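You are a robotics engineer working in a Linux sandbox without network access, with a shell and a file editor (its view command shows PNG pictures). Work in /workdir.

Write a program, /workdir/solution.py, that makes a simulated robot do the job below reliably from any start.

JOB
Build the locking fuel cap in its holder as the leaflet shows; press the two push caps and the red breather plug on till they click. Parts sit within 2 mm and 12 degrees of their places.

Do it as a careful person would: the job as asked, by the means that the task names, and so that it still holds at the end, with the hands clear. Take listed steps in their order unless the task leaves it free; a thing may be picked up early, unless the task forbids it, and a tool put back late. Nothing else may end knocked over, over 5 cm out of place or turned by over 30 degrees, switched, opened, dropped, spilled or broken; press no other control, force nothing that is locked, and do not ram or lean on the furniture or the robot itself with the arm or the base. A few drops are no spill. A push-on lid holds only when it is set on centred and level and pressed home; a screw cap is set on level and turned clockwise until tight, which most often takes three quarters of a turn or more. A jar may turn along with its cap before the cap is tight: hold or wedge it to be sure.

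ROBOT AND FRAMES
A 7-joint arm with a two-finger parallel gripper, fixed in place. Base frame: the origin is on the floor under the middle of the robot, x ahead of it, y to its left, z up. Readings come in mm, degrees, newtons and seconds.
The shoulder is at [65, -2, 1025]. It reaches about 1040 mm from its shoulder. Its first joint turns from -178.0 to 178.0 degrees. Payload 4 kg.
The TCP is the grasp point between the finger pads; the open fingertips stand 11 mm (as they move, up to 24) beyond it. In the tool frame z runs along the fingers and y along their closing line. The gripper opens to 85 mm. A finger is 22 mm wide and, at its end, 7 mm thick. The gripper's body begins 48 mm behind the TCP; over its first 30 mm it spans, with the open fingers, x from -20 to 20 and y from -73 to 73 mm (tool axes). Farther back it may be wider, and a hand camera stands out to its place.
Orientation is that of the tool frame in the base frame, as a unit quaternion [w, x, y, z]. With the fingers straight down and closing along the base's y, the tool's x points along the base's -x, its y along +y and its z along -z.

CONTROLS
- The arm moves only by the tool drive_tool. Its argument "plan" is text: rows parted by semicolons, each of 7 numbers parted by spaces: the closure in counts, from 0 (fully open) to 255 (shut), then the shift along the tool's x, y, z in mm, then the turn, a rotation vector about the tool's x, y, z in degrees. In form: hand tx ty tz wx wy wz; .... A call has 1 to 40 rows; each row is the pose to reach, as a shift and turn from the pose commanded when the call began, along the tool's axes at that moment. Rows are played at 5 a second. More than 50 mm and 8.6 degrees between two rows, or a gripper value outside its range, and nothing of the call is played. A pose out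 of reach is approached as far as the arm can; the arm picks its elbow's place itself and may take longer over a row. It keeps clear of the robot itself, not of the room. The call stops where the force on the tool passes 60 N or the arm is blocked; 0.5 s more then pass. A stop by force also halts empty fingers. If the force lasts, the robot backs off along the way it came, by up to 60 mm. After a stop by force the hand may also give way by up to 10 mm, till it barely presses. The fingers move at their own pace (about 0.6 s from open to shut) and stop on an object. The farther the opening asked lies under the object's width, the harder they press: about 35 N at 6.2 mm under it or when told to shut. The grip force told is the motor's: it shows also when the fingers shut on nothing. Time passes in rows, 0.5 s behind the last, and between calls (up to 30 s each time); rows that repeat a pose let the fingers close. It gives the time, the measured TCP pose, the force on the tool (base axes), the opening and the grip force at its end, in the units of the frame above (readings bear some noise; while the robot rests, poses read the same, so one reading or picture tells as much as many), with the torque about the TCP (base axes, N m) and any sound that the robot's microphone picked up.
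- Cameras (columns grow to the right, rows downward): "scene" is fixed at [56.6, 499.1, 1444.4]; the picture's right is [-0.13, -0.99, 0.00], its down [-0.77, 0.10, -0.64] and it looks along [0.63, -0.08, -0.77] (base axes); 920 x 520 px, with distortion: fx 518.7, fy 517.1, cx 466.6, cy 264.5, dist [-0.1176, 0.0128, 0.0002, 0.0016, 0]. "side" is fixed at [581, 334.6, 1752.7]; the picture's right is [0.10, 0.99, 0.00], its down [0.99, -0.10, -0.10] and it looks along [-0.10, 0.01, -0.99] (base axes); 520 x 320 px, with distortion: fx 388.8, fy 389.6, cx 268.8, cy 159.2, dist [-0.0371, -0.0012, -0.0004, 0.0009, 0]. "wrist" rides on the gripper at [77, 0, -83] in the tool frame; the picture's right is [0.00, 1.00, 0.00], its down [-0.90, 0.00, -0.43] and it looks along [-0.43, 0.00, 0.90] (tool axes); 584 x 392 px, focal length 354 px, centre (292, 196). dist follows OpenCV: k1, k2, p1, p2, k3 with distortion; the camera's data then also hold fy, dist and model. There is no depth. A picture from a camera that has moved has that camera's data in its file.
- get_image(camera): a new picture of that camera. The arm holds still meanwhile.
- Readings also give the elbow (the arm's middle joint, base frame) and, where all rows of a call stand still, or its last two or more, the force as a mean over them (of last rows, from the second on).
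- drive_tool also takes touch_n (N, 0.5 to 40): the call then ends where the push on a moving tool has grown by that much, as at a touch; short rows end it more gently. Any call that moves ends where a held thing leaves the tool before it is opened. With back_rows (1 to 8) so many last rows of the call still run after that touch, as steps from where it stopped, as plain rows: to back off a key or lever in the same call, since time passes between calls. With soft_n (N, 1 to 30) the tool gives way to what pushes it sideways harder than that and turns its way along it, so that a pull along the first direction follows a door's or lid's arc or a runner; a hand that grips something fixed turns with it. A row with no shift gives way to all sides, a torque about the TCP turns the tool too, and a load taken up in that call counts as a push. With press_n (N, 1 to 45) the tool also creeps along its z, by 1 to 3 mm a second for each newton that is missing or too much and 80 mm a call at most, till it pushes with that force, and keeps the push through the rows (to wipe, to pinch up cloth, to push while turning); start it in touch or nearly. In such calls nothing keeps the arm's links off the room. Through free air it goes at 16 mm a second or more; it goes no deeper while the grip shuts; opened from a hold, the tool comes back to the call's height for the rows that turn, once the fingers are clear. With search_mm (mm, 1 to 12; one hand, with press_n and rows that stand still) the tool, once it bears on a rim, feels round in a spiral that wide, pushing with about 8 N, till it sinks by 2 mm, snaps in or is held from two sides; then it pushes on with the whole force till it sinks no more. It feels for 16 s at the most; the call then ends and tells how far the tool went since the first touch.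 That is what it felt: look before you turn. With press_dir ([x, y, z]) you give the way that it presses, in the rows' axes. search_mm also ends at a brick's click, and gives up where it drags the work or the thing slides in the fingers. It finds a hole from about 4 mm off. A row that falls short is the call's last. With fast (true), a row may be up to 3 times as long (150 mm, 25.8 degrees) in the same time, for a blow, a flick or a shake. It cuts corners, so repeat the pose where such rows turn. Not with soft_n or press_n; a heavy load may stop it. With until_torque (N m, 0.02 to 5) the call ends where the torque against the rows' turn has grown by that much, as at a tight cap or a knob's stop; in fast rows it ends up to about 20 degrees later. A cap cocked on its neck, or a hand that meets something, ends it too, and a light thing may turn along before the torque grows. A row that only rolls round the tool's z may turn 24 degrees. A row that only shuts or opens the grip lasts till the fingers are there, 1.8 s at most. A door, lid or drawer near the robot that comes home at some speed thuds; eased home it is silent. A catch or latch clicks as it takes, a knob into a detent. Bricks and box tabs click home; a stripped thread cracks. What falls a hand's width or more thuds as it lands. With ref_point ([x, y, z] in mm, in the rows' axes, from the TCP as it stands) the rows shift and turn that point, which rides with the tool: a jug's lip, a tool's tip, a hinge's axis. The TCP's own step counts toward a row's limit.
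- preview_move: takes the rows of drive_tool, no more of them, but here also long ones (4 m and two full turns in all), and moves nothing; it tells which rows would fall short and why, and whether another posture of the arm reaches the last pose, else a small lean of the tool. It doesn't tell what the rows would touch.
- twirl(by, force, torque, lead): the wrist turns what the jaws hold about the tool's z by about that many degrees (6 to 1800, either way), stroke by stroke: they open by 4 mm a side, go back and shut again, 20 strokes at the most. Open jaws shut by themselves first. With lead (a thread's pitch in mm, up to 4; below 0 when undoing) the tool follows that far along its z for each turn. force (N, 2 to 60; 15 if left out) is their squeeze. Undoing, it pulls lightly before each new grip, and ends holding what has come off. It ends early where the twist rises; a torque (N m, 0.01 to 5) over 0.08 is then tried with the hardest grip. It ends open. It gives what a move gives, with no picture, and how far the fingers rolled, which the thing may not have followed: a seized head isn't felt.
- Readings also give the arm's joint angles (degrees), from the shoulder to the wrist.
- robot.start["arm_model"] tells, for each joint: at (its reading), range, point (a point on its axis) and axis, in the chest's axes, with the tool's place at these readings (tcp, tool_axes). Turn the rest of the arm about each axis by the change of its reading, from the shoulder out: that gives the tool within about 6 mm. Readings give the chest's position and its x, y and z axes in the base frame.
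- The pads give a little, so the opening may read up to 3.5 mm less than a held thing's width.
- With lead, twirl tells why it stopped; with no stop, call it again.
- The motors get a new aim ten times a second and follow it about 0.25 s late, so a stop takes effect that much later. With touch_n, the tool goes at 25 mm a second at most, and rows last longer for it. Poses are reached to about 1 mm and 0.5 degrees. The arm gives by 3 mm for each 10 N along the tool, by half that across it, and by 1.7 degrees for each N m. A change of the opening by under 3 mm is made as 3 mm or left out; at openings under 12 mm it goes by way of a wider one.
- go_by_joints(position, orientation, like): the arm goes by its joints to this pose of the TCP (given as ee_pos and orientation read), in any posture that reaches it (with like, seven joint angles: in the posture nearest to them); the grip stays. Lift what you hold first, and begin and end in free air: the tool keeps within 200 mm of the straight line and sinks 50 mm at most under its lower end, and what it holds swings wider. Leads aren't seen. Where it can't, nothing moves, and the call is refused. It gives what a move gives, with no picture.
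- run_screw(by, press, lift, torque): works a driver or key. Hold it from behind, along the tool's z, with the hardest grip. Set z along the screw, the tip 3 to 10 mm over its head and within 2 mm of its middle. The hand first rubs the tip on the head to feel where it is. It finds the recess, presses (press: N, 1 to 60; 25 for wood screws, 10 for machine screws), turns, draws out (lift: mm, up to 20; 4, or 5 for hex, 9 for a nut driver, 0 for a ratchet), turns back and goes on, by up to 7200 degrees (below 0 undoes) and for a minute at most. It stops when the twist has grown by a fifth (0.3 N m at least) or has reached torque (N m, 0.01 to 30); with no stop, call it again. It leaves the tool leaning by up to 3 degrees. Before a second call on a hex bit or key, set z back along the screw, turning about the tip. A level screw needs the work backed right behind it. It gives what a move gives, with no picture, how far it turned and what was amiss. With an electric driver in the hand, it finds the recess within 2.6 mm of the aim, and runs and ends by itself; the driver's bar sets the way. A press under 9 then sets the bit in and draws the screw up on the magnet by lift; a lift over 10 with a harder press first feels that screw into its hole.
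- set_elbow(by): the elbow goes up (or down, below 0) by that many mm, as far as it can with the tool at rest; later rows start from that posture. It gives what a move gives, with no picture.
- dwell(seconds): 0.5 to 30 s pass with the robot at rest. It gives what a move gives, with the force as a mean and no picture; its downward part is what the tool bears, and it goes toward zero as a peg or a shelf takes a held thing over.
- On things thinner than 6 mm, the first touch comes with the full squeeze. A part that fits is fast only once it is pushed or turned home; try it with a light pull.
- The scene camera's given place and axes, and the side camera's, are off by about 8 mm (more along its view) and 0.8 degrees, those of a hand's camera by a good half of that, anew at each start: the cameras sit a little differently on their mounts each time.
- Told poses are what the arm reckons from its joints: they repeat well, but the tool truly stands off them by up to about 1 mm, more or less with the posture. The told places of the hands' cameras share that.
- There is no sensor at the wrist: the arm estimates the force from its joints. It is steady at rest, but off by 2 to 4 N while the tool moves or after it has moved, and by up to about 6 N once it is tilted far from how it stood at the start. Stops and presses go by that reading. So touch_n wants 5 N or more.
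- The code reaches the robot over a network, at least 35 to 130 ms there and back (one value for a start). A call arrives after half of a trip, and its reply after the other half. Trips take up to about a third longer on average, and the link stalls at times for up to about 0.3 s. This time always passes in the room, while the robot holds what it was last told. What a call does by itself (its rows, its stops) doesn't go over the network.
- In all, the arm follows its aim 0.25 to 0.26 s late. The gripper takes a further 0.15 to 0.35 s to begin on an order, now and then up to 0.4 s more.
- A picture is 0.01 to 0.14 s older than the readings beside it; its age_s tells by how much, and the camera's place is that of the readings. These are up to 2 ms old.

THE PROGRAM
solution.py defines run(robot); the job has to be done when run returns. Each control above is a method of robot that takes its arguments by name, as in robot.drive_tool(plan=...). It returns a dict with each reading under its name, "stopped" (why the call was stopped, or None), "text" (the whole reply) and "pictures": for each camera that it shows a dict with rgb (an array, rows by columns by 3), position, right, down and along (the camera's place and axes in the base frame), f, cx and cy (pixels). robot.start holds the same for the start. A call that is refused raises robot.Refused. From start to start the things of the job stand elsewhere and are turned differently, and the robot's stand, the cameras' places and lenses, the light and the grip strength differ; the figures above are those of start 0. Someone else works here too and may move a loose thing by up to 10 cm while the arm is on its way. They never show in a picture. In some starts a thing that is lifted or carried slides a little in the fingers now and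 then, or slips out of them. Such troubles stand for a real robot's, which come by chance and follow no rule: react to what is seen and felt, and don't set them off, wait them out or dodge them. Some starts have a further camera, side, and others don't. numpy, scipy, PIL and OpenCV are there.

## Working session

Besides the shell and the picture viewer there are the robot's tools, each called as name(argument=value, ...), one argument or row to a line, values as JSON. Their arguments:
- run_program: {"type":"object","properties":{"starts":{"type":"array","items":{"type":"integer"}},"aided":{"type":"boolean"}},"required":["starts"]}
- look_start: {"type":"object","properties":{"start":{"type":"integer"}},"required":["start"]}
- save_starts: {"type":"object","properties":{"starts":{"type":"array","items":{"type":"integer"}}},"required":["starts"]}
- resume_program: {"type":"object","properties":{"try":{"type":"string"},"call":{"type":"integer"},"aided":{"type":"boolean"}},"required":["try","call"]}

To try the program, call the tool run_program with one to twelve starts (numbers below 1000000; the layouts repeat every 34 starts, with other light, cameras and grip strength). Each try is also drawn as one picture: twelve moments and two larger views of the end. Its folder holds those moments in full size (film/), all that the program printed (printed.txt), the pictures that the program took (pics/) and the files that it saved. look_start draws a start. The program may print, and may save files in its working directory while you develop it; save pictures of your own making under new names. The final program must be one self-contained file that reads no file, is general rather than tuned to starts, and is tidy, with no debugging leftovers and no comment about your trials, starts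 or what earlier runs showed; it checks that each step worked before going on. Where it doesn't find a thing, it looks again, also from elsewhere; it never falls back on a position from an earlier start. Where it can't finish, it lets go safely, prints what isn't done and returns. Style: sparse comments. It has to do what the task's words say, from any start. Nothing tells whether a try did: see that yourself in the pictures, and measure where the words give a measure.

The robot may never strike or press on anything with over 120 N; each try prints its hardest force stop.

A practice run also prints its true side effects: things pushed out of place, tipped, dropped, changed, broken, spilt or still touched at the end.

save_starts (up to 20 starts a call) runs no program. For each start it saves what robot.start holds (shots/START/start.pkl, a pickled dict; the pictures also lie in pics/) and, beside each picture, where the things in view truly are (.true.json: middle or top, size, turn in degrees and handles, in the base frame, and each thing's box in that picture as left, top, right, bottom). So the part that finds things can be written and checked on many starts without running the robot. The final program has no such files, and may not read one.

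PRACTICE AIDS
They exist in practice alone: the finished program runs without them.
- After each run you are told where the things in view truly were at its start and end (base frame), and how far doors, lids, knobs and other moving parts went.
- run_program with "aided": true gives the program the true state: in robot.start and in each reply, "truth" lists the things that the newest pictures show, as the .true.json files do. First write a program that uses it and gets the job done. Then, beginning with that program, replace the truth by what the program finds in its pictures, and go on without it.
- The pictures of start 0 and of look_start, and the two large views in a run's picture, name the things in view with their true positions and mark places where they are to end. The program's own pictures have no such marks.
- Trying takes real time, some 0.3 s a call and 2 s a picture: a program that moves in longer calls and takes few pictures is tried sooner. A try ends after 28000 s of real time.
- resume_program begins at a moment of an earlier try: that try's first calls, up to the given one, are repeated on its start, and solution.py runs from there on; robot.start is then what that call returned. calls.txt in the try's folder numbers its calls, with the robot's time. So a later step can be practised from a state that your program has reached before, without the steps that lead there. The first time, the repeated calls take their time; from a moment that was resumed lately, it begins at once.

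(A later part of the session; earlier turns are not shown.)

```bash
cd /workdir && ls && ls runs && wc -l src/*.py && cat src/a_head.py src/b_shape.py src/c_parts.py
```

```text
base.py
cal0.npy
cs0.pkl
d1.py
d2.py
d3.py
d4.py
e1.py
e2.py
e3.py
e4.py
lib.py
m1.py
m1b.py
m2.py
m3.py
m4.py
m5.py
m6.py
m7.py
m8.py
m9.py
meas.py
pics
runs
s1.py
sh.py
shots
solution.py
src
st.py
start0
tr.py
vw.py
x1.py
x2.py
x3.py
x4.py
xh.py
003_start0
004_start0
005_start0
006_start0
007_start0
008_start0
009_start0
010_start0
011_start0
012_start0
013_start0
014_start0
015_start0
016_start0
017_start0
018_start0
019_start20
019_start9
   75 src/a_head.py
  123 src/b_shape.py
   98 src/c_parts.py
  147 src/d_view.py
   93 src/e_arm.py
   46 src/f_eye.py
  582 total
"""Builds the locking fuel cap in its holder.

Parts are found and measured by fitting edge models to pictures of the hand camera, which is
calibrated on the holder. Lengths are in mm, angles in degrees, poses are 4 x 4 matrices.
"""
import cv2
import numpy as np
from scipy.optimize import least_squares
from scipy.spatial.transform import Rotation

X, Y, Z = np.eye(3)


def pose(at=(0, 0, 0), turn=(0, 0, 0)):
    T = np.eye(4)
    T[:3, :3] = cv2.Rodrigues(np.radians(np.asarray(turn, float)))[0]
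    T[:3, 3] = at
    return T


def shift(x=0.0, y=0.0, z=0.0):
    return pose((x, y, z))


def spin(axis, angle):
    return pose(turn=axis * angle)


def inv(T):
    out = np.eye(4)
    out[:3, :3] = T[:3, :3].T
    out[:3, 3] = -T[:3, :3].T @ T[:3, 3]
    return out


def apply(T, points):
    return np.asarray(points, float) @ T[:3, :3].T + T[:3, 3]


def turn_of(T):
    return Rotation.from_matrix(T[:3, :3]).as_rotvec(degrees=True)


def yaw_of(T):
    return np.degrees(np.arctan2(T[1, 0] - T[0, 1], T[0, 0] + T[1, 1]))


def heading(v):
    return np.degrees(np.arctan2(v[1], v[0]))


def norm(v):
    return np.linalg.norm(v, axis=-1)


def wrap(angle, period=360.0):
    return (angle + period / 2) % period - period / 2


def angle_between(a, b):
    return np.degrees(np.arccos(np.clip(a @ b / (norm(a) * norm(b)), -1, 1)))


def moved(T, by):
    out = T.copy()
    out[:3, 3] += by
    return out


def placed(T, at):
    out = T.copy()
    out[:3, 3] = at
    return out


class Shape:
    """A solid of cones and blocks, added or cut in order, with the edges that a picture can show."""

    def __init__(self, step=1.0):
        self.step = step
        self.solids, self.walls, self.lines = [], [], []

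    def ring(self, r, z, at=(0, 0)):
        a = np.linspace(0, 2 * np.pi, max(12, int(2 * np.pi * r / self.step)), endpoint=False)
        c, s = np.cos(a), np.sin(a)
        self.lines.append(np.c_[at[0] + r * c, at[1] + r * s, z + 0 * a, -s, c, 0 * a])
        return self

    def line(self, a, b):
        a, b = np.array(a, float), np.array(b, float)
        n = max(2, int(norm(b - a) / self.step))
        t = (np.arange(n)[:, None] + 0.5) / n
        self.lines.append(np.c_[a + (b - a) * t, np.tile((b - a) / norm(b - a), (n, 1))])
        return self

    def cone(self, r, z0, z1, at=(0, 0), top=None, cut=False, rims=(0, 1)):
        top = r if top is None else top
        slope = (top - r) / (z1 - z0)

        def holds(p):
            z = p[..., 2]
            inside = (p[..., 0] - at[0]) ** 2 + (p[..., 1] - at[1]) ** 2 < (r + slope * (z - z0)) ** 2
            return inside & (z >= z0) & (z <= z1)
        self.solids.append((holds, cut))
        for k in rims:
            self.ring((r, top)[k], (z0, z1)[k], at)
        n = round(np.hypot(z1 - z0, top - r) / self.step)
        if not cut and n:
            self.walls += [(*at, z0 + h, r + slope * h, slope) for h in (np.arange(n) + 0.5) / n * (z1 - z0)]
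        return self

    def prism(self, outline, y0, y1, cut=False, edges=True):
        """The convex outline, (x, z) counter-clockwise, drawn out along y."""
        sides = list(zip(outline, outline[1:] + outline[:1]))

        def holds(p):
            inside = (p[..., 1] >= y0) & (p[..., 1] <= y1)
            for a, b in sides:
                inside &= (b[0] - a[0]) * (p[..., 2] - a[1]) >= (b[1] - a[1]) * (p[..., 0] - a[0])
            return inside
        self.solids.append((holds, cut))
        for a, b in sides if edges else ():
            self.line((a[0], y0, a[1]), (a[0], y1, a[1]))
            for y in (y0, y1):
                self.line((a[0], y, a[1]), (b[0], y, b[1]))
        return self

    def block(self, xs, ys, zs, **how):
        return self.prism([(xs[0], zs[0]), (xs[1], zs[0]), (xs[1], zs[1]), (xs[0], zs[1])], *ys, **how)

    def holds(self, points):
        inside = np.zeros(points.shape[:-1], bool)
        for holds, cut in self.solids:
            inside = inside & ~holds(points) if cut else inside | holds(points)
        return inside

    def finish(self):
        """Keeps the lines that are real creases, and samples the solid on a grid for quick sight tests."""
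        lines = np.vstack(self.lines)
        u = np.cross(lines[:, 3:], [0.31, 0.17, 0.93])
        u /= norm(u)[:, None]
        a = np.linspace(0, 2 * np.pi, 48, endpoint=False)[:, None, None]
        share = self.holds(lines[:, :3] + 0.15 * (np.cos(a) * u + np.sin(a) * np.cross(lines[:, 3:], u))).mean(0)
        self.low, self.high = lines[:, :3].min(0) - 1, lines[:, :3].max(0) + 1
        lines = lines[(abs(share - 0.5) > 0.06) & (abs(share - 0.5) < 0.45)]
        self.lines = lines[np.sort(np.unique(lines[:, :3].round(1), axis=0, return_index=True)[1])]
        self.walls = np.array(self.walls).reshape(-1, 5)
        return self

    def hides(self, points, eye):
        """Whether the solid stands between the points and the eye, both in its own frame."""
        way = eye - points
        way = np.where(abs(way) < 1e-6, 1e-6, way) / norm(way)[:, None]
        a, b = (self.low - points) / way, (self.high - points) / way
        near, far = np.maximum(np.minimum(a, b).max(1), 0.6), np.maximum(a, b).min(1)
        hidden = far > near
        if hidden.any():
            t = near[hidden, None] + (far - near)[hidden, None] * np.linspace(0, 1, 30) ** 1.5
            hidden[hidden] = self.holds(points[hidden, None] + way[hidden, None] * t[..., None]).any(1)
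        return hidden

    def edges(self, eye):
        """Points and directions of the creases and outlines that show from the eye."""
        x, y, z, r, slope = self.walls.T
        c = (r + slope * (eye[2] - z)) / np.maximum(np.hypot(eye[0] - x, eye[1] - y), 1e-6)
        found = [self.lines]
        for side in (-1, 1):
            a = np.arctan2(eye[1] - y, eye[0] - x) + side * np.arccos(np.clip(c, -1, 1))
            out = np.c_[np.cos(a), np.sin(a), 0 * a]
            rim = np.c_[x, y, z] + out * r[:, None]
            real = (abs(c) < 1) & self.holds(rim - 0.1 * out) & ~self.holds(rim + 0.1 * out)
            found.append(np.c_[rim, out * slope[:, None] + Z][real])
        found = np.vstack(found)
        return found[~self.hides(found[:, :3], eye)]


class Group:
    """Shapes at fixed poses that act as one."""

    def __init__(self, items):
        self.items = items

    def hides(self, points, eye, but=None):
        hidden = np.zeros(len(points), bool)
        for k, (shape, T) in enumerate(self.items):
            if k != but:
                hidden |= shape.hides(apply(inv(T), points), apply(inv(T), eye))
        return hidden

    def edges(self, eye):
        found = []
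        for k, (shape, T) in enumerate(self.items):
            lines = shape.edges(apply(inv(T), eye))
            lines = np.c_[apply(T, lines[:, :3]), lines[:, 3:] @ T[:3, :3].T]
            found.append(lines[~self.hides(lines[:, :3], eye, but=k)])
        return np.vstack(found)


POST, PIN = 14.5, 15.0
BOLTS = [(x, y) for x in (-53, 53) for y in (-36, 36)]
PLATE_TOP, BOARD_TOP = 8.0, 12.0


def holder_shape():
    s = Shape(2).block((-61, 61), (-45, 45), (0, PLATE_TOP)).cone(44, PLATE_TOP, 16.7, rims=(1,))
    s.cone(40, PLATE_TOP, 16.7, cut=True, rims=(1,))
    for at in BOLTS:
        s.cone(4.2, PLATE_TOP, 10.8, at, rims=(1,))
    return s


def shell_shape():
    s = Shape(1.2).cone(39, 0, 12.5, rims=(1,)).cone(36.2, 5, 12.5, cut=True, rims=(1,))
    s.cone(21.6, 3, 18, rims=(1,)).cone(21.6, 18, 19, top=20.4, rims=(1,)).cone(18, 3, 19, cut=True, rims=(1,))
    s.cone(10.1, 3, 25.8, rims=(1,)).cone(7.1, 3, 25.8, cut=True, rims=(1,))
    s.block((-10.5, 10.5), (-1.7, 1.7), (3, 25.8), cut=True)
    for y in (-POST, POST):
        s.cone(2, 3, 45, (0, y), rims=()).cone(2, 45, 46.1, (0, y), top=1.3, rims=(1,))
    return s


def barrel_shape():
    s = Shape(0.7).cone(6.8, 0, 20.4).block((-3.5, 3.5), (-1.25, 1.25), (20.4, 29.8))
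    for z in np.arange(5) * 3.0 + 5.2:
        s.block((-8.8, 8.8), (-1.3, 1.3), (z, z + 1), edges=z > 16)
    for x in (-8.8, 8.8):
        for y in (-1.3, 1.3):
            s.line((x, y, 5.2), (x, y, 18.2))
    return s


def ring_shape(outer, inner, height):
    return Shape(1.5).cone(outer, 0, height).cone(inner, 0, height, cut=True)


def gasket_shape():
    s = Shape(1.5).cone(28, 0, 1, top=29, rims=(1,)).cone(29, 1, 4.4, rims=(1,)).cone(29, 4.4, 5.4, top=28, rims=(1,))
    return s.cone(22, 0, 4.4, cut=True, rims=(1,)).cone(22, 4.4, 5.4, top=22.8, cut=True, rims=(1,)).ring(22, 0.01)


def body_shape():
    s = Shape().cone(21, 0, 10.9).cone(10.3, 0, 10.9, cut=True)
    s.block((-22, 22), (-7.4, 7.4), (7, 10.9), cut=True).ring(21, 7).ring(10.3, 7)
    for side in (-1, 1):
        s.cone(4.15, 10.9, 17.3, (0, side * POST)).cone(2.45, 0, 17.3, (0, side * POST), cut=True)
        s.cone(1.8, 7, 14, (side * PIN, 0), rims=(0,)).cone(1.8, 14, 15, (side * PIN, 0), top=1.1, rims=(1,))
    return s


def cam_shape():
    return Shape(0.6).cone(6.6, 0, 10).block((-3.7, 3.7), (-1.65, 1.65), (0, 10), cut=True)


def latch_shape():
    outline = [(-7.7, 0), (12.2, 0), (12.2, 1.9), (5, 10), (-7.7, 10)]
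    return Shape(0.7).prism(outline, -7, 7).cone(2.05, 0, 10, cut=True)


def cover_shape():
    s = Shape().cone(21, 0, 2.4).cone(4.15, 0, 2.4, cut=True)
    for y in (-POST, POST):
        s.cone(2.35, 0, 2.4, (0, y), cut=True)
    return s


def cap_shape():
    s = Shape(0.6).cone(5.9, 0, 6.7).cone(5.9, 6.7, 8.6, top=5, rims=()).cone(5, 8.6, 9.6, top=2, rims=())
    return s.cone(2, 0, 7, cut=True, rims=(0,))


def plug_shape():
    s = Shape(0.6).cone(3.6, 0, 2.8).cone(6.95, 2.8, 10.9).cone(6.95, 10.9, 12, top=6)
    return s.cone(1.2, 4, 12, cut=True)


HOLDER, SHELL = holder_shape().finish(), shell_shape().finish()
SHAPES = dict(barrel=barrel_shape(), spring=ring_shape(24.2, 22.3, 5.5), plate=ring_shape(30, 22.4, 2.3), gasket=gasket_shape(),
              body=body_shape(), cam=cam_shape(), latch=latch_shape(), cover=cover_shape(), cap=cap_shape(), plug=plug_shape())
for s in SHAPES.values():
    s.finish()


def fingertip(width):
    """How far the fingertips stand beyond the TCP at this opening."""
    return np.sqrt(57.5 ** 2 - (width - 11) ** 2 / 4) - 33.4


def fingers_shape(width):
    s, tip = Shape(50), fingertip(width)
    for side in (-1, 1):
        for half, inner, outer, end in ((11.5, 0.2, 7.5, 0.5), (8.5, 7, 14.5, -7.5), (14, 1, 60, -38)):
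            ys = sorted((side * (width / 2 + inner), side * (width / 2 + outer)))
            s.block((-half, half), ys, (tip - 60, tip + end))
    return s.finish()
```

```bash
cd /workdir && cat src/d_view.py src/e_arm.py src/f_eye.py
```

```text
class View:
    """A picture of the hand camera, with the camera's and the tool's pose."""

    def __init__(self, picture, width):
        self.told = pose(picture["position"])
        u, _, v = np.linalg.svd(np.c_[picture["right"], picture["down"], picture["along"]])
        self.told[:3, :3] = u @ v
        self.cam = self.tool = self.told
        self.f, self.centre = picture["f"], np.array([picture["cx"], picture["cy"]]) - 0.5
        self.rgb = picture["rgb"]
        self.size = np.array(self.rgb.shape[1::-1])
        self.fingers = fingers_shape(width)
        self.image = cv2.GaussianBlur(np.sqrt(self.rgb.astype(np.float32) + 6) * 16, (0, 0), 0.7)
        gx, gy = (cv2.Sobel(self.image, cv2.CV_32F, *d, scale=0.125) for d in ((1, 0), (0, 1)))
        power = (gx * gx + gy * gy).sum(2)
        self.noise = max(2.5 * np.sqrt(np.percentile(power, 35)), 2.0)
        # Edge directions as doubled angles, so that the sign of an edge doesn't count.
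        self.grain = np.dstack([(gx * gx - gy * gy).sum(2), 2 * (gx * gy).sum(2)]) / (power + self.noise ** 2)[..., None]
        self.grain = self.grain.astype(np.float32)

    @property
    def eye(self):
        return self.cam[:3, 3]

    def project(self, points):
        q = apply(inv(self.cam), points)
        return q[..., :2] / np.maximum(q[..., 2:], 1e-3) * self.f + self.centre

    def at_height(self, pixels, z):
        q = (np.asarray(pixels, float) - self.centre) / self.f
        way = q @ self.cam[:3, :2].T + self.cam[:3, 2]
        return self.eye + way * ((z - self.eye[2]) / np.minimum(way[..., 2], -1e-3))[..., None]

    def shows(self, points, others=(), border=3):
        uv = self.project(points)
        seen = ((uv > border) & (uv < self.size - 1 - border)).all(-1)
        for shape, T in [(self.fingers, self.tool), *others]:
            if seen.any():
                seen[seen] = ~shape.hides(apply(inv(T), points[seen]), apply(inv(T), self.eye))
        return seen

    def edges(self, shape, T, others=()):
        """The model's edges that show here, in the model's frame."""
        lines = shape.edges(apply(inv(T), self.eye))
        lines = lines[self.shows(apply(T, lines[:, :3]), others)]
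        way = apply(inv(T), self.eye) - lines[:, :3]
        return lines[norm(np.cross(way, lines[:, 3:])) > 0.25 * norm(way)]

    def draw(self, lines, T):
        """Pixels of the edges and the normals across them."""
        uv = self.project(apply(T, lines[:, :3]))
        along = self.project(apply(T, lines[:, :3] + 0.1 * lines[:, 3:])) - uv
        return uv, along[:, ::-1] * [-1, 1] / np.maximum(norm(along), 1e-9)[:, None]

    def nearest_edges(self, uv, normal, reach):
        """For each pixel, the offset of the picture's edge along the normal, and its weight."""
        steps = np.arange(-int(6 * reach + 5), int(6 * reach + 5) + 1) / 3
        profile = sample(self.image, uv[:, None] + normal[:, None] * steps[:, None], cv2.INTER_CUBIC)
        slope, steps = norm(profile[:, 4:] - profile[:, :-4]) * 0.75, steps[2:-2]
        left, mid, right = slope[:, :-2], slope[:, 1:-1], slope[:, 2:]
        merit = np.sqrt(mid) * ((mid >= left) & (mid > right)) * np.exp(-0.5 * (steps[1:-1] / reach) ** 2)
        at = np.arange(len(uv)), merit.argmax(1)
        left, mid, right = left[at], mid[at], right[at]
        offset = steps[1:-1][at[1]] + np.clip((left - right) / np.minimum(left - 2 * mid + right, -1e-6), -1, 1) / 6
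        return offset, (merit[at] > 0) * mid ** 2 / (mid ** 2 + 4 * self.noise ** 2)

    def agreement(self, lines, T):
        """How well the picture's edges run along the model's, from -1 to 1."""
        if len(lines) < 12:
            return 0.0
        uv, normal = self.draw(lines, T)
        return float((sample(self.grain, uv[:, None])[:, 0] * doubled(normal)).sum(1).mean())

    def pull(self, points, normal):
        """Pixels along the normals for each mm that the points move."""
        q = apply(inv(self.cam), points)
        return np.c_[normal, -(normal * q[:, :2]).sum(1) / q[:, 2]] * self.f / q[:, 2:] @ self.cam[:3, :3].T


def sample(image, uv, how=cv2.INTER_LINEAR):
    return cv2.remap(image, uv.astype(np.float32), None, how, borderMode=cv2.BORDER_REPLICATE)


def doubled(normal):
    return np.c_[normal[:, 0] ** 2 - normal[:, 1] ** 2, 2 * normal[:, 0] * normal[:, 1]]


def search(view, shape, poses, radius, others=()):
    """Slides each pose level by up to radius to where it suits the picture; the best come first."""
    found = []
    for T in poses:
        lines = view.edges(shape, T, others)
        if len(lines) < 12:
            continue
        uv, normal = view.draw(lines, T)
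        middle = apply(T, lines[:, :3].mean(0))
        reach = int(radius * view.f / norm(middle - view.eye)) + 1
        low = np.floor(uv.min(0)).astype(int) - 1
        size = np.ceil(uv.max(0)).astype(int) + 2 - low
        stamp = np.zeros((size[1], size[0], 2), np.float32)
        cell = np.round(uv - low).astype(int)
        np.add.at(stamp, (cell[:, 1], cell[:, 0]), doubled(normal) / len(uv))
        window = cv2.warpAffine(view.grain, np.c_[np.eye(2), reach - low], tuple(map(int, size + 2 * reach)))
        _, score, _, at = cv2.minMaxLoc(cv2.matchTemplate(window, stamp, cv2.TM_CCORR))
        found.append((score, moved(T, view.at_height(view.project(middle) + at - reach, middle[2]) - middle)))
    return sorted(found, key=lambda item: -item[0])


def solve(rows, misses, weights, slack, drift, reach):
    """A robust least-squares step; drift is how far the unknowns already are from their prior."""
    step = np.zeros(len(slack))
    for _ in range(4):
        w = weights / (1 + (2.5 * (misses - rows @ step) / reach) ** 2)
        step = np.linalg.solve(rows.T @ (rows * w[:, None]) + np.diag(1 / slack ** 2),
                               rows.T @ (w * misses) - drift / slack ** 2)
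    return step


def nudged(T, step, axes=np.eye(3)):
    """The pose shifted, and turned about its own origin, along these axes."""
    return placed(pose(turn=axes @ step[3:]) @ T, T[:3, 3] + axes @ step[:3])


def slopes(view, lines, T, reach, axes=np.eye(3)):
    """How the edges' pixels follow a nudge of the pose, how far they miss, and their weights."""
    uv, normal = view.draw(lines, T)
    points = apply(T, lines[:, :3])
    pull = view.pull(points, normal)
    rows = np.c_[pull @ axes, np.radians(np.cross(points - T[:3, 3], pull) @ axes)]
    return (rows, *view.nearest_edges(uv, normal, reach))


def fit(views, shape, prior, slack, others=(), axes=np.eye(3), reaches=(2.5, 1.5, 1.2, 0.9, 0.9)):
    """The pose that lays the model's edges on the pictures', and how well they agree."""
    slack, drift, T = np.array(slack, float), np.zeros(6), prior
    for k, reach in enumerate(reaches):
        if k % 2 == 0 and k < len(reaches) - 1:
            seen = [(view, view.edges(shape, T, others)) for view in views]
            seen = [(view, lines) for view, lines in seen if len(lines) >= 12]
        if not seen:
            return prior, 0.0
        data = zip(*(slopes(view, lines, T, reach, axes) for view, lines in seen))
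        drift += solve(*map(np.concatenate, data), slack, drift, reach)
        T = nudged(prior, drift, axes)
    return T, np.mean([view.agreement(lines, T) for view, lines in seen])


DOWN = spin(Y, 180)


def hand_pose(at, yaw, lean=(0, 0, 0)):
    """The tool pointing down, turned by yaw, then swung by the level rotation vector lean."""
    return pose(at, lean) @ spin(Z, yaw) @ DOWN


def yaw_and_lean(T):
    axis = np.cross(-Z, T[:3, 2])
    lean = axis / max(norm(axis), 1e-9) * angle_between(-Z, T[:3, 2])
    return yaw_of(pose(turn=-lean) @ T @ DOWN), lean


class Arm:
    """Drives the tool to poses in the base frame and keeps track of what was commanded."""

    def __init__(self, robot):
        self.robot, self.closure = robot, 0
        self.read(robot.start)
        self.aim = self.now
        model = robot.start["arm_model"]
        joints = np.array(model["point"]) + robot.start["chest position"]
        self.base = np.r_[joints[0, :2], joints[1, 2]]
        self.upper, self.fore = norm(joints[3] - joints[1]), norm(joints[5] - joints[3])
        self.hand = norm(np.add(model["tcp"], robot.start["chest position"]) - joints[5])

    def read(self, reply):
        w, x, y, z = reply["orientation"]
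        self.reply, self.width = reply, reply["gripper_width"]
        self.now = pose(reply["ee_pos"], Rotation.from_quat([x, y, z, w]).as_rotvec(degrees=True))

    def posture(self, T):
        """With the elbow up: the reach to spare, the wrist's bend and the hand's roll at this pose."""
        to_wrist = T[:3, 3] - self.hand * T[:3, 2] - self.base
        span, out = norm(to_wrist), np.r_[to_wrist[:2], 0] / norm(to_wrist[:2])
        sag = np.arccos(np.clip((span ** 2 + self.fore ** 2 - self.upper ** 2) / (2 * span * self.fore), -1, 1))
        pitch = np.arctan2(to_wrist[2], to_wrist @ out) - sag
        fore = out * np.cos(pitch) + Z * np.sin(pitch)
        hinge = np.cross(fore, T[:3, 2])
        bend = angle_between(fore, T[:3, 2]) * np.sign(hinge @ np.cross(Z, out))
        return self.upper + self.fore - span, bend, heading([-hinge @ T[:3, 1], hinge @ T[:3, 0]])

    def reaches(self, T, spare=10):
        left, bend, roll = self.posture(T)
        return spare < left < 370 and 22 < bend < 110 and abs(roll) < 165

    def play(self, poses, **how):
        """Plays the poses as rows; False if the call ended early."""
        for k in range(0, len(poses), 40):
            rows = [inv(self.aim) @ T for T in poses[k:k + 40]]
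            plan = ";".join("%d %.2f %.2f %.2f %.3f %.3f %.3f" % (self.closure, *T[:3, 3], *turn_of(T)) for T in rows)
            self.read(self.robot.drive_tool(plan=plan, **how))
            self.aim = poses[k:k + 40][-1]
            if self.reply["stopped"] or "out of reach" in self.reply["text"]:
                self.aim = self.now
                return False
        return True

    def line(self, start, end, step):
        """Rows from start to end that keep the wrist's roll inside its range."""
        (yaw0, lean0), (yaw1, lean1) = yaw_and_lean(start), yaw_and_lean(end)
        roll0, roll1 = self.posture(start)[2], self.posture(end)[2]
        if start is self.aim:
            roll0 += 360 * round((self.reply["joint angles"][6] - roll0) / 360)
        if abs(roll1 - roll0) > 340:
            roll1 = roll0
        turn = roll1 - roll0 + wrap(yaw1 - yaw0 - roll1 + roll0)
        way = end[:3, 3] - start[:3, 3]
        n = int(max(norm(way) / step, (abs(turn) + norm(lean1 - lean0)) / 8.3)) + 1
        return [hand_pose(start[:3, 3] + way * t, yaw0 + turn * t, lean0 + (lean1 - lean0) * t)
                for t in np.arange(1, n + 1) / n]

    def follow(self, poses, step=45.0):
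        """Goes through the poses in free air."""
        rows = []
        for start, end in zip([self.aim] + poses, poses):
            rows += self.line(start, end, step)
        done = self.play(rows)
        miss = inv(self.aim) @ self.now
        trust = 1.0 if norm(miss[:3, 3]) > 1.3 or norm(turn_of(miss)) > 0.8 else 0.3
        self.aim = self.aim @ pose(miss[:3, 3] * trust, turn_of(miss) * trust)
        return done

    def slide(self, by, step=10.0, **how):
        n = int(norm(np.asarray(by, float)) / step) + 1
        return self.play([moved(self.aim, np.multiply(by, (k + 1) / n)) for k in range(n)], **how)

    def grip(self, width):
        self.closure = int(np.clip(round(255 - 3 * width), 0, 255))
        self.play([self.aim] * 2)


class Eye:
    """The hand camera: takes views, and learns how it truly sits on the hand."""

    def __init__(self, arm):
        self.arm, self.fault, self.mounts = arm, np.eye(4), []
        self.look()

    def look(self):
        view = View(self.arm.robot.get_image(camera="wrist")["pictures"]["wrist"], self.arm.width)
        self.mounts.append(inv(self.arm.now) @ view.told)
        mounts = np.array(self.mounts)
        self.mount = pose(mounts[:, :3, 3].mean(0), Rotation.from_matrix(mounts[:, :3, :3]).mean().as_rotvec(degrees=True))
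        view.cam, view.tool = view.told @ self.fault, view.told @ inv(self.mount)
        return view

    def viewpoint(self, at, distance, yaw, tilt=(0, 0), aside=(0, 0)):
        """The tool pose that shows this point at this distance, aside of the picture's middle."""
        T = spin(Z, yaw) @ DOWN @ pose(turn=(*tilt, 0))
        return placed(T, at - apply(T @ self.mount @ self.fault, [*aside, distance]))

    def calibrate(self, sightings, holder):
        """Sightings are views with the holder's pose in the camera's frame. Gives the holder and the scatter."""
        def misses(x):
            out = [x[:3] / 8, x[3:6] / 0.5]
            for view, seen in sightings:
                reckoned = inv(view.told @ pose(x[:3], x[3:6])) @ pose(x[6:9], Z * x[9])
                far = max(norm(seen[:3, 3]) / 200, 1)
                out.append((apply(reckoned, 12 * Z) - apply(seen, 12 * Z)) / (0.25 * far, 0.25 * far, 0.4 * far ** 2))
                out.append(turn_of(inv(reckoned) @ seen) / (0.8, 0.8, 0.2))
            return np.concatenate(out)
        best = least_squares(misses, np.r_[np.zeros(6), holder[:3, 3], yaw_of(holder)], loss="soft_l1")
        self.fault = pose(best.x[:3], best.x[3:6])
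        for view, _ in sightings:
            view.cam = view.told @ self.fault
        return pose(best.x[6:9], Z * best.x[9]), best.fun.std()


def sight_holder(view, guess, depth, turn, radius):
    """The holder's pose in a view, where its distance, turn and place are this uncertain."""
    way = guess[:3, 3] - view.eye
    steps = np.arange(-int(50 * depth / norm(way)), int(50 * depth / norm(way)) + 1) / 50
    poses = [moved(guess, way * s) @ spin(Z, a) for s in steps for a in np.arange(-turn, turn + 1, 2)]
    fits = [fit([view], HOLDER, T, (3, 3, 3, 0.3, 0.3, 1)) for _, T in search(view, HOLDER, poses, radius)[:3]]
    return max(fits, key=lambda item: item[1], default=(guess, 0.0))
```

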